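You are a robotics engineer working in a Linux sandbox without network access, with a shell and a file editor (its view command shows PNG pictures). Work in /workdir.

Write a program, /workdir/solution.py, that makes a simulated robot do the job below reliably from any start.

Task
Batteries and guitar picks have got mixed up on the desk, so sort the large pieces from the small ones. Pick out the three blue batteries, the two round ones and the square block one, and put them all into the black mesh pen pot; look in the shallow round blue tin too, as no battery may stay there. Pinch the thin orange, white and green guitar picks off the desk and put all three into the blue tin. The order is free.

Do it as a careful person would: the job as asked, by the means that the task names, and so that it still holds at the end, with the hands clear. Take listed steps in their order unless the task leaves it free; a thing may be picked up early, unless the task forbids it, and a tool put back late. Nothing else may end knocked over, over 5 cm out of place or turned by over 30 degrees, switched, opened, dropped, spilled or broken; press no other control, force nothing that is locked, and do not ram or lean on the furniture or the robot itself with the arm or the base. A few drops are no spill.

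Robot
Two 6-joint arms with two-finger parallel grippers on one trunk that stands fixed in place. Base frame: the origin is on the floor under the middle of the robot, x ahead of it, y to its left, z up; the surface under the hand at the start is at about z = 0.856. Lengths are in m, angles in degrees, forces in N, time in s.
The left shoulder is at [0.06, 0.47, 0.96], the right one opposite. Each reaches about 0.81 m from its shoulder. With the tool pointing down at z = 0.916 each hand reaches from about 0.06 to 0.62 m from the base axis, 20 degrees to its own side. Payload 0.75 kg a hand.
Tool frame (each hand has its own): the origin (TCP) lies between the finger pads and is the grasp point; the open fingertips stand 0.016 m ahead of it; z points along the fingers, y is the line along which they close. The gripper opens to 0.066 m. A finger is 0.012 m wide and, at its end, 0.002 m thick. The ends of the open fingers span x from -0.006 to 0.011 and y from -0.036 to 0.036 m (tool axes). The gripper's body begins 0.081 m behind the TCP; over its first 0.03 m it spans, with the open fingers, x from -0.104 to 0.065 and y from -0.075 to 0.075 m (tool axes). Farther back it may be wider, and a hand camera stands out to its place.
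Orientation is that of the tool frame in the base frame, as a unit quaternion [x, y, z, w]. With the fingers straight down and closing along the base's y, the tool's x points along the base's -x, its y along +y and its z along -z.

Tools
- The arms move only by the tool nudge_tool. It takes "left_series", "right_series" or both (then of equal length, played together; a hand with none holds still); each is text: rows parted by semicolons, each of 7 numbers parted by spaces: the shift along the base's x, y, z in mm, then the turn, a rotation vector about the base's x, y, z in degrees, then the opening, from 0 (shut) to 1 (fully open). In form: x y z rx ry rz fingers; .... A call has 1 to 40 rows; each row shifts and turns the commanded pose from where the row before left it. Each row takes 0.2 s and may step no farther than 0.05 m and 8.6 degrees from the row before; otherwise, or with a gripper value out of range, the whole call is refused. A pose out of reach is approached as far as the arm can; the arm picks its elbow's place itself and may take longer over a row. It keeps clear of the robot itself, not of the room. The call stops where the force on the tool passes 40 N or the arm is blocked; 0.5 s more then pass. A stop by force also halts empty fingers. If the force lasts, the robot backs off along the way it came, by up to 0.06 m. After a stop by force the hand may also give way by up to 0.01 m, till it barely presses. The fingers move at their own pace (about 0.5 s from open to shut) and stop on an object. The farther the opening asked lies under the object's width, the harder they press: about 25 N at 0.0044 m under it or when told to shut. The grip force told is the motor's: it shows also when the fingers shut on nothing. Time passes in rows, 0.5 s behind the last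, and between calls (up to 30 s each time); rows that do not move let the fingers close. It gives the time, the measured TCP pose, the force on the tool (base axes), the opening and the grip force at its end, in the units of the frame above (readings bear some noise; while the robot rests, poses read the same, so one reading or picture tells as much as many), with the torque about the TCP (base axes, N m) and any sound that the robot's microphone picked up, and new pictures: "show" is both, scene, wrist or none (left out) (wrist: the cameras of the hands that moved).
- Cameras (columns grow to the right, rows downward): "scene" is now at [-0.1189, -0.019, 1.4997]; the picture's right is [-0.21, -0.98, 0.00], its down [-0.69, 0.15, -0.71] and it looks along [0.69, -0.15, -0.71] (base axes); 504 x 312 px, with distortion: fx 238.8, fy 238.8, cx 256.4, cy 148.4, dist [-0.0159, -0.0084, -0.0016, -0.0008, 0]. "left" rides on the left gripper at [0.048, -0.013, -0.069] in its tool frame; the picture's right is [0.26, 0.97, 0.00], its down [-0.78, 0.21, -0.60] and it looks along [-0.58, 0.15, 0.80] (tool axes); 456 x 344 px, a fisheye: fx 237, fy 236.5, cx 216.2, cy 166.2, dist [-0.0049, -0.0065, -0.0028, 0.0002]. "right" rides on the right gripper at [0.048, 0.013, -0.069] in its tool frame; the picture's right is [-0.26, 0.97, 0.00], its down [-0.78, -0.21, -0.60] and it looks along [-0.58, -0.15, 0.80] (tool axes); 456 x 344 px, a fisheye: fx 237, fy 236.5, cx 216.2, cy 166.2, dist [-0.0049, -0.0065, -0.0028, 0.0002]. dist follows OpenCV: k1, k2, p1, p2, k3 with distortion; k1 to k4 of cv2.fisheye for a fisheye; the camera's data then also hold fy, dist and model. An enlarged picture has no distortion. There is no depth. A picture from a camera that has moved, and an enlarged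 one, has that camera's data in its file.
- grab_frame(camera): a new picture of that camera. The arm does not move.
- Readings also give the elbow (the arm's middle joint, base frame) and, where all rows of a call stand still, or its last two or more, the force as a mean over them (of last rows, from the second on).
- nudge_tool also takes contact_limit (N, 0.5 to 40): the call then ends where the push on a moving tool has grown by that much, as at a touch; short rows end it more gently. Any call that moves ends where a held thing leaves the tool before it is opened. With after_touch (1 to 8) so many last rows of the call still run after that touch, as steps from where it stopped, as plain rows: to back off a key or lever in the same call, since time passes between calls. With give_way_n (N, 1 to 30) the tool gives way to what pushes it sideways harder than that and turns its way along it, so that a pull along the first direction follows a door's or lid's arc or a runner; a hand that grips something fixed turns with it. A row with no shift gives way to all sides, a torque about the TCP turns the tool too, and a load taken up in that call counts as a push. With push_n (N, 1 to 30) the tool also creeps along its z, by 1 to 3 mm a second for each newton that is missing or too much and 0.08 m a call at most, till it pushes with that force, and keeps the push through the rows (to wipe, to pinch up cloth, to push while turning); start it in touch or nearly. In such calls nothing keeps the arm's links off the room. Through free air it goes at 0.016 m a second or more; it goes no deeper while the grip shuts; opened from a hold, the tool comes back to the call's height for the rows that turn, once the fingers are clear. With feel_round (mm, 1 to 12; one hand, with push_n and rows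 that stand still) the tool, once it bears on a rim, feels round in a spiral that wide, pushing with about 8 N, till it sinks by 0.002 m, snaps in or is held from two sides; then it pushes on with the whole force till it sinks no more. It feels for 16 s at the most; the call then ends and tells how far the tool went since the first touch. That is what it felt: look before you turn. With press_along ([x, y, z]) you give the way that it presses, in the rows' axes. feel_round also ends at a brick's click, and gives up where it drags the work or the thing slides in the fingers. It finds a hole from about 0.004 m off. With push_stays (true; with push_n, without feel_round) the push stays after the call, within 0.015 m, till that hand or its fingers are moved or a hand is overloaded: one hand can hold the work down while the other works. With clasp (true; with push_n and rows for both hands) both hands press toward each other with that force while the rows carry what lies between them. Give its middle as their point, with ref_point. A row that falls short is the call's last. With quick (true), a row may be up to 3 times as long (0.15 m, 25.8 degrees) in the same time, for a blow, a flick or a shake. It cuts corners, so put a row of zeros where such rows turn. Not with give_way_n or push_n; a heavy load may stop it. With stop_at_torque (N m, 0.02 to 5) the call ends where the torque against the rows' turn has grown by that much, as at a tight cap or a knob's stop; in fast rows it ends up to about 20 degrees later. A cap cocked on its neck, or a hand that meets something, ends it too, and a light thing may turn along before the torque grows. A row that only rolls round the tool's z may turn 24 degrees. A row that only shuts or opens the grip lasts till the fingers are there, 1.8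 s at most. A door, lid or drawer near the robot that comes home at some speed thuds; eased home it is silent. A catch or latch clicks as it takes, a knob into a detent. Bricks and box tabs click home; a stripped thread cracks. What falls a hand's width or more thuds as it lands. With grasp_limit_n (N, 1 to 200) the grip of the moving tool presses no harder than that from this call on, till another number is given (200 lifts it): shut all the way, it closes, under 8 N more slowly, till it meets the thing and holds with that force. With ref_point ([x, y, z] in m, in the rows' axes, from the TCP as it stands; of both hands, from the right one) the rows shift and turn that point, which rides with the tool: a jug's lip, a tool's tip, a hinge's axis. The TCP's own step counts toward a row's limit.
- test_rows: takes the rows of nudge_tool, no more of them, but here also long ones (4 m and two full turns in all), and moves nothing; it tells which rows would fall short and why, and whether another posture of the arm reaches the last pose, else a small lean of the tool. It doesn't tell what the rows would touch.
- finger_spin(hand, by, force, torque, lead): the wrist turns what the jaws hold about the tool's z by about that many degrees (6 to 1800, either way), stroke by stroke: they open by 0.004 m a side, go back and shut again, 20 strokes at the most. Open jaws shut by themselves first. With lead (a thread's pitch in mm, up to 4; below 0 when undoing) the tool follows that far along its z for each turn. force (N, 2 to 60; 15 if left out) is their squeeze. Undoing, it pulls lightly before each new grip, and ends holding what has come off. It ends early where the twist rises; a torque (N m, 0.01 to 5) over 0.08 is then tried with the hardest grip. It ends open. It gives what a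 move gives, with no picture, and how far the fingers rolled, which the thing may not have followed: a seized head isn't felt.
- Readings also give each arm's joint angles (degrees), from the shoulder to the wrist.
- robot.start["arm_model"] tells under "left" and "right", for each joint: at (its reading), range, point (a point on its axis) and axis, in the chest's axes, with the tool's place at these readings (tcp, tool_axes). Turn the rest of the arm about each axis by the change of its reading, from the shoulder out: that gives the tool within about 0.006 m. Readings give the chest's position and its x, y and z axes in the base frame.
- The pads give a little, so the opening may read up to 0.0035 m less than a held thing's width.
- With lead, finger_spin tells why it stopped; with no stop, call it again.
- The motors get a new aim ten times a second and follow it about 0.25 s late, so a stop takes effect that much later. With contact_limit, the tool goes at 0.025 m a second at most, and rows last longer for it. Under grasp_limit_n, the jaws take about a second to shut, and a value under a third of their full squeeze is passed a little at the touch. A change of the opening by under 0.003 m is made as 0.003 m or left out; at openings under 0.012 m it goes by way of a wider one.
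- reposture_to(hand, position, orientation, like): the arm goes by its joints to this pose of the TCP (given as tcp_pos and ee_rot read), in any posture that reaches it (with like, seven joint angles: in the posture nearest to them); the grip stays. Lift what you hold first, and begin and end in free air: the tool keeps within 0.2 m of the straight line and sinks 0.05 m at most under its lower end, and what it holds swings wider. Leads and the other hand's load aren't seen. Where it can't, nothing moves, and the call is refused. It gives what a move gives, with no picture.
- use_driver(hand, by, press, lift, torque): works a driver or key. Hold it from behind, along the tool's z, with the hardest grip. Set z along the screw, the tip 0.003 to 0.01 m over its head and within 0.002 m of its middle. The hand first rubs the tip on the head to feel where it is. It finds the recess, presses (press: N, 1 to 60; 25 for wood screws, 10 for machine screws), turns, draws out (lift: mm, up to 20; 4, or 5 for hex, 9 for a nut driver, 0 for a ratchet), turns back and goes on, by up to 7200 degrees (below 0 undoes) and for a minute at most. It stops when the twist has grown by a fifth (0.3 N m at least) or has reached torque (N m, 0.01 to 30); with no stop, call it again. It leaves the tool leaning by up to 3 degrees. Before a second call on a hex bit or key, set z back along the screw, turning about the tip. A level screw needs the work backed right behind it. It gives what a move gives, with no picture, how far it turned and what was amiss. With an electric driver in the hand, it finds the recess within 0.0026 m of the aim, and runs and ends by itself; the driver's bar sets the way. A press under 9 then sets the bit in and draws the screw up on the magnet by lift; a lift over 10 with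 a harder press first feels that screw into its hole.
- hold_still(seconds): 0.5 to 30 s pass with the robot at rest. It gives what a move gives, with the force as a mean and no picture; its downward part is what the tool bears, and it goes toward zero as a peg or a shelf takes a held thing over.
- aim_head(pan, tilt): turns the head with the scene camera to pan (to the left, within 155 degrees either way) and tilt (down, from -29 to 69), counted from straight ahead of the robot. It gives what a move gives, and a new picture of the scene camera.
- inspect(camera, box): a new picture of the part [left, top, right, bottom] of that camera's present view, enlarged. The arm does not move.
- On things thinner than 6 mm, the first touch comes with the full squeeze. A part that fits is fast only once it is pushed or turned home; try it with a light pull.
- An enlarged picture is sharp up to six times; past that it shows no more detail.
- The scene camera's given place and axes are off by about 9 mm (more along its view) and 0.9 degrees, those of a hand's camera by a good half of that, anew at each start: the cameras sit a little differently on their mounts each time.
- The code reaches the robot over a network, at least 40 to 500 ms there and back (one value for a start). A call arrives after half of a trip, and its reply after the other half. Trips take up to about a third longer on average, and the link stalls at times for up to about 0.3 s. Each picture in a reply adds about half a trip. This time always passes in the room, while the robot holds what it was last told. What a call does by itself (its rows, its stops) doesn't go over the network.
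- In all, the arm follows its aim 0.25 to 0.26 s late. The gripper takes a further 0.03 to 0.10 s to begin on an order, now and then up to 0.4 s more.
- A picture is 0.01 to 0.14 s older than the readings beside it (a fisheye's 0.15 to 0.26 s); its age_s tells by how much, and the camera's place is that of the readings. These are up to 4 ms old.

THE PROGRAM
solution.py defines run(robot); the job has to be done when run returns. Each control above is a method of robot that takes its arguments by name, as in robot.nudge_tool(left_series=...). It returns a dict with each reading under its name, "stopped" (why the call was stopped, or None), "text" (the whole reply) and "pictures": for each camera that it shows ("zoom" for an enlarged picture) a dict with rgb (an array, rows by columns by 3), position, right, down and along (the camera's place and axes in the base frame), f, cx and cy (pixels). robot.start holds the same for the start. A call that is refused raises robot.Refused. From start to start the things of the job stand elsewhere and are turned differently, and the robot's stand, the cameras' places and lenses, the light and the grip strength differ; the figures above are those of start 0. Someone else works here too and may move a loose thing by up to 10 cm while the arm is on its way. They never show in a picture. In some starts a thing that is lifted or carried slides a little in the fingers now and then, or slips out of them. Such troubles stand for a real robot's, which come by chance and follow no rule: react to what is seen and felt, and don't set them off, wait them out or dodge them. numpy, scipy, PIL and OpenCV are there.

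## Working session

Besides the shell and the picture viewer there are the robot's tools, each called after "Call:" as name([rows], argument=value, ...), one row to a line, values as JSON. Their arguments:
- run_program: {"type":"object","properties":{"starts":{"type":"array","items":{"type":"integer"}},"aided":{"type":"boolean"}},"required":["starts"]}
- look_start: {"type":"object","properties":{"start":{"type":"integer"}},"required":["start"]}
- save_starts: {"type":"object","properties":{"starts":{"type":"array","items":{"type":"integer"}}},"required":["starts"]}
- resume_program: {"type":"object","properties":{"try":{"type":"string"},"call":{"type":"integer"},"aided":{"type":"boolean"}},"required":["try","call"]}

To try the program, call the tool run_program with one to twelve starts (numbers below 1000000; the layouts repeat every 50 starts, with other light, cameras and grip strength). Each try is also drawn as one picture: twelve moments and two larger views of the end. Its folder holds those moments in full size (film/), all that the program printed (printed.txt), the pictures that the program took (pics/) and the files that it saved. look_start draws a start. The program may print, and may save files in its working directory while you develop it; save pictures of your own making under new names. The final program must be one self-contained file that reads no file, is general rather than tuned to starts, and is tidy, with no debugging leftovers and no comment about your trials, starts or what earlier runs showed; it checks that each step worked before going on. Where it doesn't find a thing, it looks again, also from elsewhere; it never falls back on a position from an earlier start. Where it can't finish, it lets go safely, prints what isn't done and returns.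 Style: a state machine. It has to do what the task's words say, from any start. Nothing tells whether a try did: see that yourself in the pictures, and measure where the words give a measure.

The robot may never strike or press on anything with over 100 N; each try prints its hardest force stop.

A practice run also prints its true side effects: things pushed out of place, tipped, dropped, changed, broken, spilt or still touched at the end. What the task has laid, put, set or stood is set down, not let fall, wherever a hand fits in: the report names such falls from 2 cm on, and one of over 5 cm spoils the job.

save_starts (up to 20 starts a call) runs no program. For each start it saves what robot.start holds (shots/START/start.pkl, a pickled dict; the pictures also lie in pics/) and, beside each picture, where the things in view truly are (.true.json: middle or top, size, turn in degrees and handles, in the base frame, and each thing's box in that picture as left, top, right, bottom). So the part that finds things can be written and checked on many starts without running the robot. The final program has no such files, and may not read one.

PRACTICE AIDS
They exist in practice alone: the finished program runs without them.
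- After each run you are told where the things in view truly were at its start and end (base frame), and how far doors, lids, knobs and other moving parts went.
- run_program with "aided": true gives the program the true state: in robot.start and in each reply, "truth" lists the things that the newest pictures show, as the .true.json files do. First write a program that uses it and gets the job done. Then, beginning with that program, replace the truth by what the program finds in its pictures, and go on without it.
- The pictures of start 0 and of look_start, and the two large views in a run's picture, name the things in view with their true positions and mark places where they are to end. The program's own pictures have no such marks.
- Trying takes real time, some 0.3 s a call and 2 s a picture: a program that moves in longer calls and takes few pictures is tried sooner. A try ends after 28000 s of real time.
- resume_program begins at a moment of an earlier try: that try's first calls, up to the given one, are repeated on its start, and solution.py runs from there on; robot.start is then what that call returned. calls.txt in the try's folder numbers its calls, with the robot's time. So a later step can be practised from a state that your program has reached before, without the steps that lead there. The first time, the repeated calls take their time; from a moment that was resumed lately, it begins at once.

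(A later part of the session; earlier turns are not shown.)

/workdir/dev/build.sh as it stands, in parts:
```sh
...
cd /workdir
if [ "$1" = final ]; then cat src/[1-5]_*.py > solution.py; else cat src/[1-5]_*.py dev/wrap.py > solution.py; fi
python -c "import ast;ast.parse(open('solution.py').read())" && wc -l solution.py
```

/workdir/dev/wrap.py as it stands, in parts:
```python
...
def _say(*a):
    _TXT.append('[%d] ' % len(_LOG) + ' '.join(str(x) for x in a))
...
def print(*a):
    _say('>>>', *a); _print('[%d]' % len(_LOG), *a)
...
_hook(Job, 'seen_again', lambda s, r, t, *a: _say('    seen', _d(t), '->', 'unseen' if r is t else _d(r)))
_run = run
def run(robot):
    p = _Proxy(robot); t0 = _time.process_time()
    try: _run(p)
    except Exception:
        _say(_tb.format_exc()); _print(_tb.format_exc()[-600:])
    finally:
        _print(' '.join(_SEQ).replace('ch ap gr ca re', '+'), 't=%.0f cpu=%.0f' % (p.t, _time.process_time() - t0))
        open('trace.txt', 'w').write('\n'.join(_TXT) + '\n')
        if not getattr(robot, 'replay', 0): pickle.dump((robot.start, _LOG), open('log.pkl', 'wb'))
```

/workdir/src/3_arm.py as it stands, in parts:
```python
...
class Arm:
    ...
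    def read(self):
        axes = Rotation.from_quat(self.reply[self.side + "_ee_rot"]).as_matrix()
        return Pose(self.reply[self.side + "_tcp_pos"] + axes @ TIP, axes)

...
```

```bash
cd /workdir && wc -l runs/010_start0/trace.txt && sed -n '130,420p' runs/010_start0/trace.txt | cut -c1-200
```

```text
343 runs/010_start0/trace.txt
[64]     seen round0(585.2,-148.4,69;0.88) -> round0(585.7,-147.1,65;0.82)
[65]     fix 187 shift [-7.8  5.7 -4. ] turn [-0.5  1.4  4.3]
[65]   r glide tip [ 581.6 -155.7   23.5] err [-0.2 -0.1  0. ] rot [-0.5  0.  -0.4] F [-15.6  -7.9   1.2] w 28.1
[65]     seen round0(585.7,-147.1,65;0.82) -> round0(586.7,-147.4,63;0.82)
[66]     fix 133 shift [-7.6  5.6 -3.8] turn [-0.6  1.4  4.2]
[66]   r glide tip [ 586.8 -149.7   13.9] err [1.7 1.  2.4] rot [ 0.1 -0.5  0. ] F [-7.5 -4.   4. ] w 28.1
[66]     seen round0(586.7,-147.4,63;0.82) -> round0(589.1,-134.3,72;0.76)
[67]   r glide tip [ 577.1 -164.9   30.2] err [ -1.3  -0.9 -13.3] rot [-0.3  1.  -0. ] F [19.8 10.  -4.2] w 28.1
[67] == SURVEY t=143
[68]   swing [[570, -168, 58], [350, -470, 244]]
[68]   r travel tip [ 355.5 -469.4  262.2] err [ 5.5  0.6 18.2] rot [-1.5 -0.6  0.6] F [14.4  0.7  8.3] w 28.1
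[74]     ['pen p0(537.7,9.7,0;0.79)', 'tin0(424.3,10.3,0;0.95)', 'block0(423.2,236.0,31;0.98)', 'white0(366.2,-110.8,64;1.00)', 'green0(416.0,-222.2,306;0.99)', 'orang0(402.3,150.2,57;0.97)', 'round0(
[74] == CHOOSE t=148
[74]     round0(586.8,-146.6,66;0.96) right c7.6 lean25 roll0 st550 z3 op28
[74] == APPROACH t=148
[75]     fix 199 shift [-7.9  6.3 -3.6] turn [-0.4  1.2  4.5]
[75]   r travel tip [ 557.8 -203.3  130.3] err [-3.7  0.2 -6.8] rot [0.6 1.2 0.3] F [-19.8  -8.2  -4.3] w 28.1
[75]     seen round0(586.8,-146.6,66;0.96) -> round0(587.8,-143.1,65;0.85)
[76]   r travel tip [ 575.5 -169.9   64.4] err [-0.5 -1.4  0.9] rot [ 0.3 -0.2  0.2] F [-13.8  -7.4   0.9] w 28.1
[76]     round0(587.8,-143.1,65;0.85) right c0.8 lean25 roll0 st552 z3 op28
[76] == GRASP t=157
[77]     fix 189 shift [-7.8  5.6 -3.8] turn [-0.6  1.3  4.3]
[77]   r glide tip [ 578.8 -161.    43. ] err [-1.1 -1.  -0.5] rot [-0.6 -0.1 -0.3] F [-14.6  -7.8   1.6] w 28.1
[77]     seen round0(587.8,-143.1,65;0.85) -> round0(586.1,-148.1,64;0.87)
[78]     fix 181 shift [-7.7  5.7 -3.5] turn [-0.6  1.3  4.3]
[78]   r glide tip [ 580.9 -155.7   22.5] err [-1.2  0.8 -1. ] rot [0.  0.4 0.1] F [-1.6 -0.8  5.5] w 28.1
[78]     seen round0(586.1,-148.1,64;0.87) -> round0(585.9,-146.8,66;0.77)
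[79]     fix 128 shift [-7.7  5.7 -3.9] turn [-0.7  1.3  4.3]
[79]   r glide tip [ 585.3 -150.2   11.2] err [ 0.9  0.  -0.3] rot [ 0.2 -0.1 -0.1] F [-20.9 -10.    1.2] w 28.1
[79]     seen round0(585.9,-146.8,66;0.77) -> round0(587.9,-144.4,67;0.80)
[80]   r glide tip [ 588.1 -144.3    2.6] err [ 0.2  0.1 -0.9] rot [ 0.1 -0.  -0. ] F [-22.1 -10.8   0. ] w 28.1
[81]   fingers 0.0 -> 13.3
[82]   r glide tip [ 579.9 -161.7   33. ] err [ -0.7  -0.1 -10.5] rot [-0.8  1.1  0. ] F [24.8 11.6 -3.3] w 13.3
[82] == CARRY t=169
[83]     fix 116 shift [-0.6  0.1 -9.8] turn [-3.3 -0.   1.9]
[83]   swing [[519, -22, 172], [526, -15, 147]]
[83]   r travel tip [530. -15. 158.] err [11.2 -5.8  5. ] rot [-3.3 -2.9 -3.4] F [2.4 2.1 7.1] w 13.0
[83]     seen pen p0(537.7,9.7,0;0.79) -> pen p0(532.0,5.0,0;0.74)
[83]     pen p0(532.0,5.0,0;0.74) right c6.8 lean45 roll0 st546 z94 op21
[83] == RELEASE t=173
[84]   r travel tip [533.2   7.7 136.2] err [-1.6 -0.1 -0.8] rot [ 0.2 -0.2  0.3] F [-16.2 -15.5  -4.6] w 13.0
[85]     fix 119 shift [-4.   2.9 -8.6] turn [-2.7  0.2  3. ]
[85]   r glide tip [530.7  10.2 125. ] err [-4.1  2.4 -2.1] rot [0.6 0.6 1. ] F [-8.2 -6.7 -0.5] w 13.0
[85]     seen pen p0(532.0,5.0,0;0.74) -> pen p0(532.7,7.7,0;0.60)
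[86]   r glide tip [535.7  10.4 109.1] err [ 0.2 -0.2  2.2] rot [-0.1 -0.4 -0.1] F [3.4 2.4 7.3] w 13.0
[87]   r glide tip [535.3  10.8  93.9] err [-0.2  0.3  0.4] rot [-0.2  0.1 -0.1] F [1.1 0.7 4.2] w 13.0
[88]   fingers 21.0 -> 21.2
[89]   r glide tip [536.4  12.3 114.8] err [  0.8   1.7 -12.2] rot [-0.5  0.6  0.3] F [-0.7  0.6 -8.7] w 21.2
[90]     fix 111 shift [-3.9  2.7 -8.9] turn [-2.7  0.2  2.8]
[90]   r travel tip [529.6   3.3 140.7] err [2.2 0.9 2.2] rot [-0.1  0.2 -0.2] F [19.6 18.4  0.8] w 21.2
[90]     seen pen p0(532.7,7.7,0;0.60) -> pen p0(532.5,7.0,0;0.64)
[90] == CHOOSE t=186
[90]     block0(423.2,236.0,31;0.98) left c4.5 lean15 roll0 st452 z28 op31
[90] == APPROACH t=186
[91]   r travel tip [ 350.3 -470.8  265.5] err [ 0.3 -0.8 21.5] rot [-0.  -1.7 -0. ] F [13.2  0.2  7.1] w 21.2
[92]     fix 196 shift [-5.2 13.1 -0.8] turn [ 1.8  1.3 -0.9]
[92]   l travel tip [402.5 230.3 136.1] err [-5.1  3.7 -0.2] rot [0.7 1.5 0.2] F [-2.6  2.9  3. ] w 31.0
[92]     seen block0(423.5,236.0,28;0.80) -> block0(423.5,236.0,28;0.80)
[93]   l travel tip [423.7 234.8  88.4] err [ 0.2 -1.2  0.4] rot [-0.4 -0.2  0. ] F [ 2.5 -2.8  7.7] w 31.0
[93]     block0(423.5,236.0,28;0.80) left c0.3 lean15 roll0 st449 z28 op31
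[93] == GRASP t=198
[94]     fix 192 shift [-5.7 12.8 -1.2] turn [ 1.9  1.1 -1.2]
[94]   l glide tip [423.  236.5  68.9] err [-0.5  0.5  0.9] rot [ 0.3 -0.   0.1] F [ 1.5 -2.7  7. ] w 31.0
[94]     seen block0(423.5,236.0,28;0.80) -> block0(423.5,236.0,29;0.85)
[95]     fix 199 shift [-5.8 12.6 -1.1] turn [ 2.   1.1 -1.2]
[95]   l glide tip [422.8 236.2  47.7] err [-0.7  0.2 -0.3] rot [-0.1 -0.3 -0.4] F [ 1.2 -2.   6.6] w 31.0
[95]     seen block0(423.5,236.0,29;0.85) -> block0(423.2,236.0,31;0.87)
[96]     fix 197 shift [-5.4 12.8 -1. ] turn [ 1.8  1.1 -1.1]
[96]   l glide tip [423.2 237.2  35.5] err [-0.   1.2 -0.5] rot [0.3 0.  0.4] F [ 2.6 -1.5  7.2] w 31.0
[96]     seen block0(423.2,236.0,31;0.87) -> block0(423.2,236.5,33;0.85)
[97]   l glide tip [423.6 236.2  29.5] err [ 0.4 -0.3  1.5] rot [-0.1 -0.  -0.2] F [ 3.  -0.2  7.7] w 31.0
[98]   fingers 0.0 -> 16.5
[99]   l glide tip [422.8 235.4  60.8] err [-0.5 -1.1 -7.2] rot [0.2 0.5 0.1] F [ -1.2   0.1 -10.2] w 16.5
[99] == CARRY t=209
[100]     fix 105 shift [-5.6 13.7 -6.9] turn [ 2.6  0.1 -1.1]
[100]   swing [[469, 72, 189], [518, 23, 160]]
[100]   l travel tip [520.2  20.4 156.8] err [ 1.8 -1.4 -9.4] rot [ 0.3  0.8 -0.8] F [-19.8  19.3  -8.7] w 16.5
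[100]     seen pen p0(532.7,7.7,0;0.60) -> pen p0(538.2,9.2,0;0.58)
[100]     pen p0(538.2,9.2,0;0.58) left c4.4 lean45 roll0 st554 z100 op24
[100] == RELEASE t=214
[101]   l travel tip [536.2  11.6 155.2] err [-0.6  1.   0.6] rot [0.4 0.4 0.3] F [ 5.6 -3.6  7. ] w 16.5
[102]     fix 83 shift [-5.5 12.5 -7.6] turn [ 2.5  0.  -0.9]
[102]   l glide tip [536.6   8.8 144.3] err [-0.2 -1.8 -0.3] rot [-0.1 -0.2 -0. ] F [ 3.5 -4.2  6.4] w 16.5
[102]     seen pen p0(538.2,9.2,0;0.58) -> pen p0(536.2,11.7,0;0.58)
[103]   l glide tip [534.6  13.6 112.7] err [-0.1  0.5 -4.8] rot [ 0.4  0.4 -0.2] F [ 16.5 -17.2   2.7] w 16.5
[104]   l glide tip [534.2  14.   99.7] err [-0.6  0.8  0.2] rot [-0.2 -0.3 -0.2] F [ 6.8 -6.2  5.8] w 16.5
[105]   fingers 24.5 -> 24.4
[106]   l glide tip [536.7  11.3 140.5] err [ 1.9 -1.9 -4.1] rot [-0.   0.4  0.3] F [ -1.6   1.2 -10.1] w 24.4
[107]     fix 78 shift [-6.4 12.1 -7.6] turn [ 2.6 -0.1 -0.7]
[107]   l travel tip [535.4  12.4 146.1] err [ 0.6 -0.7  1.5] rot [ 0.1 -0.2 -0.1] F [ 19.6 -19.5   2.2] w 24.4
[107]     seen pen p0(536.2,11.7,0;0.58) -> pen p0(534.2,13.2,0;0.69)
[107] == CHOOSE t=227
[107]     white0(366.2,-110.8,64;1.00) right c1.0 lean5 roll0 st481 z0 op36
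[107] == APPROACH t=227
[108]   l travel tip [350.5 471.7 264.8] err [ 0.5  1.7 20.8] rot [-0.1 -1.5  0.3] F [14.5 -0.3  8.6] w 24.4
[109]     fix 204 shift [-4.9  0.3 -0.2] turn [-0.8  2.4  4.2]
[109]   r travel tip [ 362.2 -117.4  141.7] err [-4.  -3.3  6.3] rot [2.1 3.4 1.3] F [-10.3 -11.8  -2.3] w 36.0
[109]     seen white0(366.2,-110.8,64;1.00) -> white0(366.2,-110.5,66;1.00)
[109]     seen pen p0(536.2,11.7,0;0.58) -> unseen
[109]     seen tin0(424.3,10.3,0;0.95) -> unseen
[110]   r travel tip [ 366.3 -107.9   59.4] err [ 0.1 -2.4 -1. ] rot [-0.1  0.1  0.2] F [2.5 0.8 6.9] w 36.0
[110]     white0(366.2,-110.5,66;1.00) right c0.0 lean5 roll0 st481 z0 op36
[110] == GRASP t=239
[111]     fix 192 shift [-4.5  0.1 -0.7] turn [-1.2  2.5  3.8]
[111]   r glide tip [ 365.6 -106.7   38.6] err [-0.6 -1.2 -1.8] rot [-0.5 -0.2 -0.6] F [ 0.1 -0.5  3.4] w 36.0
[111]     seen white0(366.2,-110.5,66;1.00) -> white0(366.2,-110.8,65;1.00)
[112]     fix 174 shift [-4.6  0.3 -0.6] turn [-1.2  2.5  3.8]
[112]   r glide tip [ 366.2 -105.    21.8] err [-0.1  0.8  1.4] rot [ 0.3 -0.2  0.2] F [1.5 2.2 6.5] w 36.0
[112]     seen white0(366.2,-110.8,65;1.00) -> white0(366.2,-110.3,69;0.96)
[113]     fix 138 shift [-4.7  0.6 -0.5] turn [-1.1  2.4  3.9]
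[113]   r glide tip [ 364.9 -105.3    8.3] err [-1.  -0.  -0.1] rot [0.2 0.3 0. ] F [1.8 2.2 6.7] w 36.0
[113]     seen white0(366.2,-110.3,69;0.96) -> white0(366.7,-110.5,64;0.86)
[114]     fix 112 shift [-4.7  0.3 -0.6] turn [-1.1  2.4  3.8]
[114]   r glide tip [ 367.  -106.8    0.4] err [ 0.2 -1.3  2.9] rot [-0.3 -0.3  0.3] F [ 3.2  0.9 13.5] w 36.5
[115]   fingers 0.0 -> 21.7
[116]   r glide tip [ 368.5 -104.6   31.3] err [ 1.7  0.9 -9.2] rot [-0.6  0.3 -0. ] F [-0.2  0.5 -9.6] w 21.7
[116] == CARRY t=251
[117]     fix 205 shift [-4.5 -0.  -3.1] turn [-2.   1.5  3.6]
[117]   swing [[385, -43, 82], [424, 9, 43]]
[117]   r travel tip [425.    8.8  45.3] err [ 1.6 -0.3 -0.5] rot [-1.3 -2.5 -0.4] F [-15.3 -22.7  -3.5] w 21.7
[117]     seen tin0(424.3,10.3,0;0.95) -> tin0(424.6,10.8,0;0.90)
[117]     tin0(424.6,10.8,0;0.90) right c1.0 lean15 roll0 st561 z13 op30
[117] == RELEASE t=255
[118]   r travel tip [424.3  11.2  49.4] err [-0.3  0.4 -0.4] rot [-0.3  0.1  0. ] F [-17.6 -22.   -4.1] w 21.7
[119]     fix 213 shift [-4.8  0.4 -3.1] turn [-1.7  1.5  3.9]
[119]   r glide tip [424.1  10.8  41.2] err [-0.5 -0.1  1.4] rot [0.3 0.3 0.1] F [ 7.9 10.3  5. ] w 21.7
[119]     seen tin0(424.6,10.8,0;0.90) -> tin0(424.6,10.6,0;0.90)
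[120] >>> Trouble: the right hand has lost its load.
[120] == RECOVER t=260
[121] == SURVEY t=262
[122]   swing [[368, -64, 126], [350, -470, 244]]
[122]   r travel tip [ 358.1 -465.2  267.8] err [ 8.1  4.8 23.8] rot [ 0.4 -2.5  0.2] F [14.7  0.9  8. ] w 0.0
[128]     ['pen p0(536.0,8.4,0;0.80)', 'tin0(424.3,10.4,0;0.95)', 'green0(416.0,-222.2,306;0.99)', 'orang0(402.3,150.0,57;0.97)'] missing []
[128] == CHOOSE t=268
[128]     green0(416.0,-222.2,306;0.99) right c1.6 lean0 roll0 st457 z0 op36
[128] == APPROACH t=268
[129]     fix 157 shift [-7.4  6.   0.1] turn [-1.   2.2  3.8]
[129]   r travel tip [ 410.3 -218.4  135.7] err [-5.7  3.9  0.7] rot [-0.8  1.  -0.3] F [-12.6  -9.8  -3.7] w 36.0
[129]     seen green0(416.0,-222.2,306;0.99) -> green0(416.0,-222.0,306;0.97)
[130]   r travel tip [ 414.4 -223.1   59.9] err [-1.6 -1.1 -0.1] rot [-0.1  0.2  0.1] F [2.5 2.3 6.6] w 36.0
[130]     green0(416.0,-222.0,306;0.97) right c0.2 lean0 roll0 st454 z0 op36
[130] == GRASP t=276
[131]     fix 166 shift [-7.7  5.6 -0.6] turn [-0.8  2.   3.6]
[131]   r glide tip [ 415.6 -223.3   40.6] err [-0.4 -1.3  0.6] rot [-0.   0.  -0.1] F [0.8 0.2 6.1] w 36.0
[131]     seen green0(416.0,-222.0,306;0.97) -> green0(415.8,-222.0,306;0.99)
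[132]     fix 188 shift [-7.6  5.5 -0.1] turn [-0.9  2.   3.5]
[132]   r glide tip [ 415.4 -222.2   20.3] err [-0.3 -0.2  0.3] rot [-0. -0. -0.] F [2.2 0.4 6.2] w 36.0
[132]     seen green0(415.8,-222.0,306;0.99) -> green0(415.8,-222.0,306;1.00)
[133]     fix 148 shift [-8.   5.3  0.3] turn [-1.1  2.2  3.5]
[133]   r glide tip [ 414.9 -221.9    6.7] err [-0.8  0.1 -1.3] rot [ 0. -0. -0.] F [4.1 1.7 6.2] w 36.0
[133]     seen green0(415.8,-222.0,306;1.00) -> green0(415.8,-222.2,306;1.00)
[134]     fix 131 shift [-7.8  5.4 -0.3] turn [-1.   1.9  3.5]
[134]   r glide tip [ 415.7 -221.5   -0.3] err [-0.   0.7  2.7] rot [ 0.3 -0.4 -0. ] F [ 2.9  3.5 12.7] w 36.2
[135]   fingers 0.0 -> 21.7
[136]   r glide tip [ 416.5 -221.6   32.9] err [ 0.7  0.7 -7.1] rot [-0.3  0.8 -0.2] F [-1.8 -0.3 -8.5] w 21.7
[136] == CARRY t=288
[137]     fix 207 shift [-5.  -0.3 -2.8] turn [-1.7  1.4  3.6]
[137]   swing [[413, -232, 53], [426, 3, 43]]
[137]   r travel tip [428.8   3.2  43.4] err [ 5.4 -5.8 -2.3] rot [-0.3  0.9  0.5] F [-17.1 -21.5  -4.1] w 21.7
[137]     seen tin0(424.3,10.4,0;0.95) -> tin0(424.3,10.4,0;0.89)
[137]     tin0(424.3,10.4,0;0.89) right c1.5 lean15 roll0 st562 z13 op30
[137] == RELEASE t=293
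[138]   r travel tip [422.6   9.6  46.6] err [-1.7 -0.7 -3.2] rot [-0.2  0.4  0.1] F [-5.9 -9.9 -7.1] w 21.7
[139]     fix 210 shift [-4.8 -0.  -2.9] turn [-1.8  1.4  3.7]
[139]   r glide tip [422.6   9.5  35.7] err [-1.8 -0.9 -4.1] rot [-0.2  0.2  0.4] F [5.9 5.  5.4] w 21.7
[139]     seen tin0(424.3,10.4,0;0.89) -> tin0(424.6,10.6,0;0.90)
[140]   r glide tip [425.8  11.3  30.3] err [1.3 0.7 6.8] rot [ 0.3 -0.6 -0.4] F [2.3 3.1 5.9] w 21.7
[141]   r glide tip [423.3  10.8  12. ] err [-1.3  0.2 -0.7] rot [0.1 0.2 0. ] F [-0.1  0.2  5.9] w 21.7
[142]   fingers 29.7 -> 29.6
[143]   r glide tip [426.2  12.1  35.4] err [ 1.6  1.5 -4.4] rot [-0.3  0.2 -0. ] F [-2.4 -2.  -8.3] w 29.6
[144]     fix 203 shift [-4.6  0.6 -3. ] turn [-1.6  1.5  3.8]
[144]   r travel tip [419.3   3.9  67.9] err [-0.2  0.  -3.4] rot [-0.8  0.3  0.2] F [ 2.4  1.6 -8.1] w 29.6
[144] == CHOOSE t=305
[144]     orang0(402.3,150.0,57;0.97) left c1.8 lean5 roll0 st494 z0 op36
[144] == APPROACH t=305
[145]   swing [[371, -60, 138], [350, -470, 244]]
[145]   r travel tip [ 354.2 -466.2  262.9] err [ 4.2  3.8 18.9] rot [ 0.5 -2.2  0.2] F [12.9  0.3  6.9] w 29.6
[146]     fix 160 shift [-3.9 15.7 -2.4] turn [ 1.8  0.1 -1.4]
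[146]   l travel tip [405.7 158.2 132.8] err [ 3.   4.9 -2.7] rot [-0.4  1.2 -0.8] F [-10.6   9.4  -2. ] w 36.5
[146]     seen orang0(402.3,150.0,57;0.97) -> orang0(402.3,149.7,57;0.92)
[146]     seen pen p0(536.0,8.4,0;0.80) -> unseen
[146]     seen tin0(424.6,10.6,0;0.90) -> tin0(424.8,10.9,0;0.86)
[147]   l travel tip [399.7 146.5  61.2] err [-1.8  1.7  0.7] rot [ 0.   0.1 -0.2] F [ 3.3 -1.9  6.7] w 36.5
[147]     orang0(402.3,149.7,57;0.92) left c0.0 lean5 roll0 st494 z0 op36
[147] == GRASP t=318
[148]     fix 149 shift [-4.2 15.8 -2. ] turn [ 1.9  0.2 -1.6]
[148]   l glide tip [399.9 144.5  41. ] err [-1.6 -0.3  0.6] rot [ 0.1  0.1 -0.4] F [ 1.8 -1.2  6.5] w 36.5
[148]     seen orang0(402.3,149.7,57;0.92) -> orang0(402.3,149.7,56;0.98)
[149]     fix 133 shift [-4.1 15.8 -2. ] turn [ 2.1  0.2 -1.7]
[149]   l glide tip [401.3 145.5  19.9] err [-0.1  0.7 -0.5] rot [ 0.  -0.1  0.4] F [ 0.7 -0.8  6.1] w 36.5
[149]     seen orang0(402.3,149.7,56;0.98) -> orang0(402.3,149.7,56;0.99)
[150]     fix 106 shift [-4.3 15.9 -1.8] turn [ 2.   0.2 -1.7]
[150]   l glide tip [401.2 144.7   8.3] err [-0.3 -0.2 -0.2] rot [-0.1  0.1 -0.1] F [ 2. -3.  6.] w 36.5
[150]     seen orang0(402.3,149.7,56;0.99) -> orang0(402.3,150.0,55;0.97)
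[151]     fix 89 shift [-4.5 15.8 -1.7] turn [ 2.1  0.3 -1.8]
[151]   l glide tip [402.1 144.7   0.1] err [ 0.7 -0.3  2.6] rot [-0.  -0.2  0.1] F [ 2.6 -1.2 11.8] w 36.0
[152]   fingers 0.0 -> 21.7
[153]   l glide tip [402.3 146.9  31.5] err [ 1.   1.8 -9. ] rot [0.8 0.3 0.2] F [-0.6  1.7 -8.4] w 21.5
[153] == CARRY t=330
[154]     fix 160 shift [-4.6 15.9 -4.3] turn [ 2.4  0.1 -1.3]
[154]   swing [[391, 54, 83], [432, 1, 45]]
[154]   l travel tip [431.6  -0.6  46.7] err [-0.3 -1.9 -1.1] rot [ 1.6 -1.4  0.9] F [-17.   21.8  -4.7] w 21.5
[154]     seen tin0(424.6,10.6,0;0.90) -> tin0(425.1,10.4,0;0.95)
[154]     tin0(425.1,10.4,0;0.95) left c1.8 lean20 roll0 st555 z15 op30
[154] == RELEASE t=334
[155] >>> Trouble: the left hand has lost its load.
[155] == RECOVER t=336
[156] == SURVEY t=338
[157]   swing [[377, 72, 139], [350, 470, 244]]
[157]   l travel tip [351.2 469.  261. ] err [ 1.2 -1.  17. ] rot [-0.1 -1.   0.2] F [12.9 -0.6  6.6] w 0.0
[163]     ['pen p0(535.8,8.4,0;0.80)', 'tin0(424.3,10.3,0;0.95)'] missing []
[163] == CHOOSE t=343
[163] == FINISH t=343
[163] >>> The batteries are in the pen pot and the picks are in the tin.
```

```bash
cd /workdir && cat > dev/log.py <<'E'
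import sys,pickle
start,L=pickle.load(open('/workdir/runs/%s/log.pkl'%sys.argv[1],'rb'))
for i in map(int,sys.argv[2:]):
    n,kw,r=L[i-1]
    print(i,n,{k:(v if len(str(v))<400 else str(v)[:400]+'...') for k,v in kw.items()})
    print(r if isinstance(r,str) else '\n'.join(l for l in r['text'].split('\n') if not any(w in l for w in ('joint','elbow','chest','head pan','torque','ee_rot')))[:900])
    print()
E
python dev/log.py 010_start0 119 120 154 155; ls runs/010_start0; ls runs/010_start0/pics | tail -30
```

```text
calls.txt
film
film.png
pics
printed.txt
solution.py
trace.txt
168_right.json
168_right.png
171_right.json
171_right.png
176_right.json
176_right.png
179_left.json
179_left.png
181_left.json
181_left.png
182_left.json
182_left.png
183_left.json
183_left.png
184_left.json
184_left.png
188_left.json
188_left.png
192_zoom.json
192_zoom.png
193_zoom.json
193_zoom.png
194_zoom.json
194_zoom.png
195_zoom.json
195_zoom.png
196_zoom.json
196_zoom.png
197_zoom.json
197_zoom.pngTraceback (most recent call last):
  File "/workdir/dev/log.py", line 2, in <module>
    start,L=pickle.load(open('/workdir/runs/%s/log.pkl'%sys.argv[1],'rb'))
                        ~~~~^^^^^^^^^^^^^^^^^^^^^^^^^^^^^^^^^^^^^^^^^^^^^
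FileNotFoundError: [Errno 2] No such file or directory: '/workdir/runs/010_start0/log.pkl'
```

```bash
cd /workdir && cat runs/010_start0/printed.txt; ls -la runs/010_start0 runs/009_start1; du -sh runs/*; ls runs/010_start0/pics | wc -l; sed -n '117,122p;153,157p' runs/010_start0/calls.txt | cut -c1-400; df -h /workdir | tail -1
```

```text
[120] Trouble: the right hand has lost its load.
[155] Trouble: the left hand has lost its load.
[163] The batteries are in the pen pot and the picks are in the tin.
pr su ch SEARCH ch SEARCH ch SEARCH ch SEARCH ch SEARCH ch ap gr su ch SEARCH ch SEARCH + ch ap gr su + + + su + + su ch fi t=343 cpu=26
runs/009_start1:
total 10132
drwxr-xr-x  4 agent agent    4096 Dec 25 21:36 .
drwxr-xr-x 15 agent agent    4096 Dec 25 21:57 ..
-rw-r--r--  1 agent agent     773 Jan  1  1970 calls.txt
drwxr-xr-x  2 agent agent    4096 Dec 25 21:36 film
-rw-r--r--  1 agent agent 1822729 Jan  1  1970 film.png
-rw-r--r--  1 agent agent 8496704 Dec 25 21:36 log.pkl
drwxr-xr-x  2 agent agent    4096 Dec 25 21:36 pics
-rw-r--r--  1 agent agent    4628 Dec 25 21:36 printed.txt
-rw-r--r--  1 agent agent   18013 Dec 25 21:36 solution.py

runs/010_start0:
total 1912
drwxr-xr-x  4 agent agent    4096 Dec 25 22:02 .
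drwxr-xr-x 15 agent agent    4096 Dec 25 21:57 ..
-rw-r--r--  1 agent agent    3469 Jan  1  1970 calls.txt
drwxr-xr-x  2 agent agent    4096 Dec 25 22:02 film
-rw-r--r--  1 agent agent 1824037 Jan  1  1970 film.png
drwxr-xr-x  2 agent agent   12288 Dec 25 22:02 pics
-rw-r--r--  1 agent agent     303 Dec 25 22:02 printed.txt
-rw-r--r--  1 agent agent   69316 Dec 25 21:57 solution.py
-rw-r--r--  1 agent agent   25878 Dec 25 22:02 trace.txt
12M	runs/003_start0
39M	runs/004_start0
27M	runs/005_start0
5.9M	runs/006_start0
42M	runs/007_start0
30M	runs/008_start0
19M	runs/009_start1
19M	runs/009_start2
19M	runs/009_start4
19M	runs/009_start5
19M	runs/009_start6
19M	runs/009_start7
31M	runs/010_start0
204
117 254.7 s nudge_tool
118 256.3 s nudge_tool
119 258.0 s nudge_tool
120 260.4 s nudge_tool
121 262.1 s nudge_tool
122 267.8 s nudge_tool
153 329.8 s nudge_tool
154 334.3 s nudge_tool
155 336.3 s nudge_tool
156 337.8 s nudge_tool
157 343.3 s nudge_tool
/dev/vda        252G  1.8G   80G   3% /
```

```bash
cd /workdir && ls runs/010_start0/pics/*.png | sed 's/.*\///' | tr '\n' ' '; cat runs/010_start0/pics/179_left.json; cat dev/tile.py
```

```text
000_left.png 000_right.png 000_scene.png 001_scene.png 005_zoom.png 006_zoom.png 007_zoom.png 008_zoom.png 009_zoom.png 010_zoom.png 011_left.png 013_zoom.png 014_left.png 016_right.png 018_zoom.png 019_right.png 021_zoom.png 022_zoom.png 024_zoom.png 025_zoom.png 026_zoom.png 027_zoom.png 028_left.png 030_left.png 031_left.png 033_left.png 036_right.png 039_left.png 042_left.png 043_left.png 048_zoom.png 049_zoom.png 050_zoom.png 051_zoom.png 052_zoom.png 053_zoom.png 054_left.png 056_left.png 057_left.png 060_left.png 061_left.png 063_left.png 068_left.png 071_left.png 077_left.png 080_right.png 082_right.png 084_right.png 085_right.png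 089_zoom.png 090_zoom.png 091_zoom.png 092_zoom.png 093_zoom.png 094_zoom.png 095_right.png 098_right.png 099_right.png 100_right.png 105_right.png 108_right.png 113_right.png 116_left.png 119_left.png 120_left.png 121_left.png 126_left.png 128_left.png 134_left.png 137_right.png 139_right.png 140_right.png 141_right.png 143_right.png 146_right.png 148_right.png 153_zoom.png 154_zoom.png 155_zoom.png 156_zoom.png 157_zoom.png 158_zoom.png 159_right.png 162_right.png 163_right.png 164_right.png 165_right.png 168_right.png 171_right.png 176_right.png 179_left.png 181_left.png 182_left.png 183_left.png 184_left.png 188_left.png 192_zoom.png 193_zoom.png 194_zoom.png 195_zoom.png 196_zoom.png 197_zoom.png {"position": [0.4066, 0.2006, 1.0705], "right": [0.9918, 0.1201, -0.0446], "down": [0.1178, -0.7164, 0.6877], "along": [0.0507, -0.6873, -0.7247], "f": 237.0, "cx": 216.2, "cy": 166.2, "fy": 236.5, "dist": [-0.0049, -0.0065, -0.0028, 0.0002], "model": "fisheye", "age_s": 0.239}import sys,numpy as np,cv2,os,glob
out=sys.argv[1]; n=int(sys.argv[2]); sc=float(sys.argv[3]); fs=sys.argv[4:]
ims=[cv2.imread(f) for f in fs]
H=max(i.shape[0] for i in ims); W=max(i.shape[1] for i in ims)
T=[]
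for f,i in zip(fs,ims):
    t=np.zeros((H,W,3),np.uint8); t[:i.shape[0],:i.shape[1]]=i
    t=cv2.resize(t,None,fx=sc,fy=sc,interpolation=cv2.INTER_CUBIC if sc>1 else cv2.INTER_AREA)
    cv2.putText(t,os.path.basename(f)[:-4],(3,14),0,0.5,(0,0,255),1); T.append(t)
while len(T)%n: T.append(T[0]*0)
cv2.imwrite(out,np.vstack([np.hstack(T[i:i+n]) for i in range(0,len(T),n)]))
```

```bash
cd /workdir/runs/010_start0/pics && python /workdir/dev/tile.py /workdir/dev/t.png 3 1.2 143_right.png 146_right.png 148_right.png 165_right.png 168_right.png 171_right.png 183_left.png 184_left.png 188_left.png
```

```text
(no output)
```

View /workdir/dev/t.png

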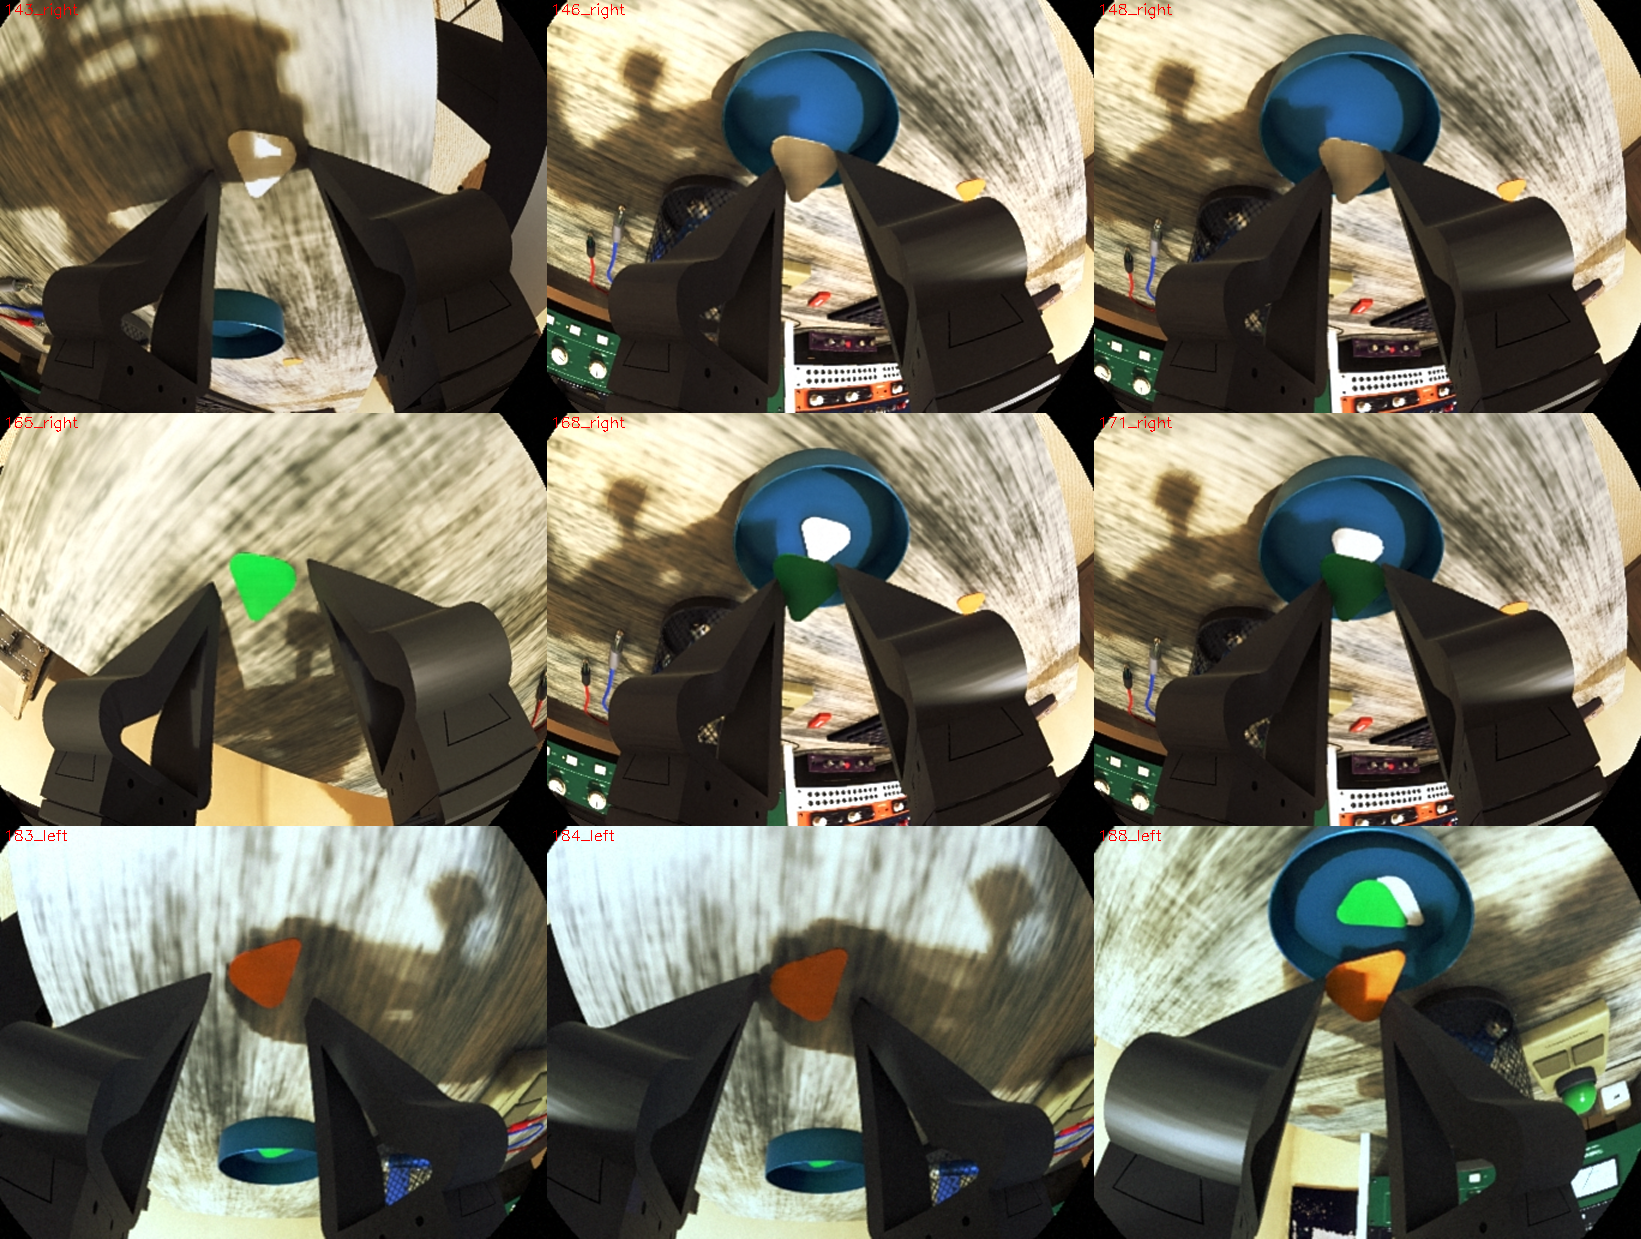

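```bash
cd /workdir && python - <<'E'
s=open('dev/wrap.py').read()
s=s.replace("pickle.dump((robot.start, _LOG), open('log.pkl', 'wb'))","pickle.dump((_strip(robot.start), [(n, k, _strip(r)) for n, k, r in _LOG]), open('log.pkl', 'wb'))")
s=s.replace("_run = run\n","""def _strip(r):
    return r if isinstance(r, str) else {**r, 'pictures': {c: {k: v for k, v in p.items() if k != 'rgb'} for c, p in r.get('pictures', {}).items()}}
_run = run
""")
s=s.replace("""            for l in r['text'].split('\\n'):
                if 'sound' in l or 'heard' in l: _say('SOUND', l[:120])""","""            if r.get('stopped'): _say('STOPPED', r['stopped'])
            for l in r['text'].split('\\n'):
                if 'sound' in l or 'heard' in l: _say('SOUND', l[:120])""")
open('dev/wrap.py','w').write(s)
E
cat > dev/logs.py <<'E'
import pickle,glob,os,cv2,numpy as np
def load(run):
    d='/workdir/runs/'+run
    start,L=pickle.load(open(d+'/log.pkl','rb'))
    fs=sorted(glob.glob(d+'/pics/*.png'),key=lambda f:int(os.path.basename(f).split('_')[0]))
    by={}
    for f in fs: by.setdefault(os.path.basename(f)[:-4].split('_')[1],[]).append(f)
    for r in [start]+[r for _,_,r in L]:
        if isinstance(r,str): continue
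        for c,p in r['pictures'].items():
            p['file']=by[c].pop(0); p['rgb']=cv2.imread(p['file'])[...,::-1].copy()
    return start,L
E
cat > solution.py <<'E'
def run(robot):
    r=robot.start
    print(r['time'], r['right_gripper_width'], r['right_gripper_force'])
    for k in range(7):
        z=robot.inspect(camera='right',box=[170,90,260,180])
        r=robot.hold_still(seconds=5)
        print(r['time'], r['right_gripper_width'], r['right_gripper_force'], r['stopped'])
        if r['right_gripper_width']<0.005: print(r['text']); break
E
```

```text
(no output)
```

Call:
resume_program(try="010_start0", call=116, aided=true)

```text
start 0: the program ran to its end; ended at 292 s after 14 calls; force stops 0; side effects: pick white is still touched; picture: runs/011_start0/film.png
truly, at the start (base frame, m): aa battery middle [0.43, 0.0, 0.867], turned -90.0 degrees; pen pot middle [0.545, 0.0, 0.905], turned -90.0 degrees; aa battery middle [0.591, -0.163, 0.863], turned 68.0 degrees; block battery middle [0.429, 0.226, 0.88], turned 32.0 degrees; guitar pick middle [0.41, 0.142, 0.857], turned 144.0 degrees; pick tin middle [0.43, 0.0, 0.867], turned -90.0 degrees; guitar pick middle [0.374, -0.119, 0.857], turned 153.0 degrees; guitar pick middle [0.423, -0.235, 0.857], turned 34.0 degrees; patch cable plug middle [0.613, -0.07, 0.862], turned 180.0 degrees; left click button middle [0.621, 0.097, 0.876], slid to -0.0 (shut 0.0, open 0.001); right click button middle [0.626, 0.061, 0.876], slid to -0.0 (shut 0.0, open 0.001)
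truly, at the end (base frame, m): pen pot middle [0.544, -0.002, 0.905], turned -90.0 degrees; block battery middle [0.53, -0.014, 0.903], turned -59.0 degrees; guitar pick middle [0.41, 0.142, 0.857], turned 144.0 degrees; pick tin middle [0.43, 0.0, 0.867], turned -90.0 degrees; guitar pick middle [0.381, -0.116, 0.898], turned 151.0 degrees; guitar pick middle [0.423, -0.235, 0.857], turned 34.0 degrees; patch cable plug middle [0.613, -0.07, 0.862], turned 180.0 degrees; patch cable plug middle [0.613, -0.025, 0.862], turned -180.0 degrees; right click button middle [0.626, 0.061, 0.876], slid to -0.0 (shut 0.0, open 0.001); left click button middle [0.621, 0.097, 0.876], slid to -0.0 (shut 0.0, open 0.001); patch cable plug middle [0.693, -0.1, 0.862], turned 180.0 degrees; trackball middle [0.648, 0.082, 0.872], turned -82.0 degrees; patch cable plug middle [0.693, 0.005, 0.862], turned -180.0 degrees; trackball ball middle [0.687, 0.088, 0.894], turned -90.0 degrees; Space key middle [0.587, 0.56, 0.873], slid to -0.0 (shut 0.0, open 0.003); right Shift key middle [0.609, 0.434, 0.873], slid to -0.0 (shut 0.0, open 0.003)
truly, parts that move: left click button slides from 0 (shut) to 1 (open) mm: -0 at the start, -0 to -0 on the way, -0 at the end; right click button slides from 0 (shut) to 1 (open) mm: -0 at the start, -0 to -0 on the way, -0 at the end; right Alt key slides from 0 (shut) to 3 (open) mm: -0 at the start, -0 to -0 on the way, -0 at the end; Sys key slides from 0 (shut) to 3 (open) mm: -0 at the start, -0 to -0 on the way, -0 at the end; Menu key slides from 0 (shut) to 3 (open) mm: -0 at the start, -0 to -0 on the way, -0 at the end; right Ctrl key slides from 0 (shut) to 3 (open) mm: -0 at the start, -0 to -0 on the way, -0 at the end; Space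 key slides from 0 (shut) to 3 (open) mm: -0 at the start, -0 to -0 on the way, -0 at the end; dot key slides from 0 (shut) to 3 (open) mm: -0 at the start, -0 to -0 on the way, -0 at the end
250.8 0.0217 25.2
256.7 0.0217 25.1 None
262.5 0.0217 25.6 None
268.4 0.0217 24.6 None
274.2 0.0217 25.0 None
280.3 0.0217 25.5 None
286.1 0.0217 25.1 None
292.0 0.0217 25.2 None
```

```bash
cd /workdir/runs/011_start0/pics && ls | tail -20 | tr '\n' ' '; python /workdir/dev/tile.py /workdir/dev/t.png 4 0.8 $(ls *zoom.png | tail -7)
```

```text
147_zoom.json 147_zoom.png 149_zoom.json 149_zoom.png 152_zoom.json 152_zoom.png 154_zoom.json 154_zoom.png 156_zoom.json 156_zoom.png 159_zoom.json 159_zoom.png 161_zoom.json 161_zoom.png 
```

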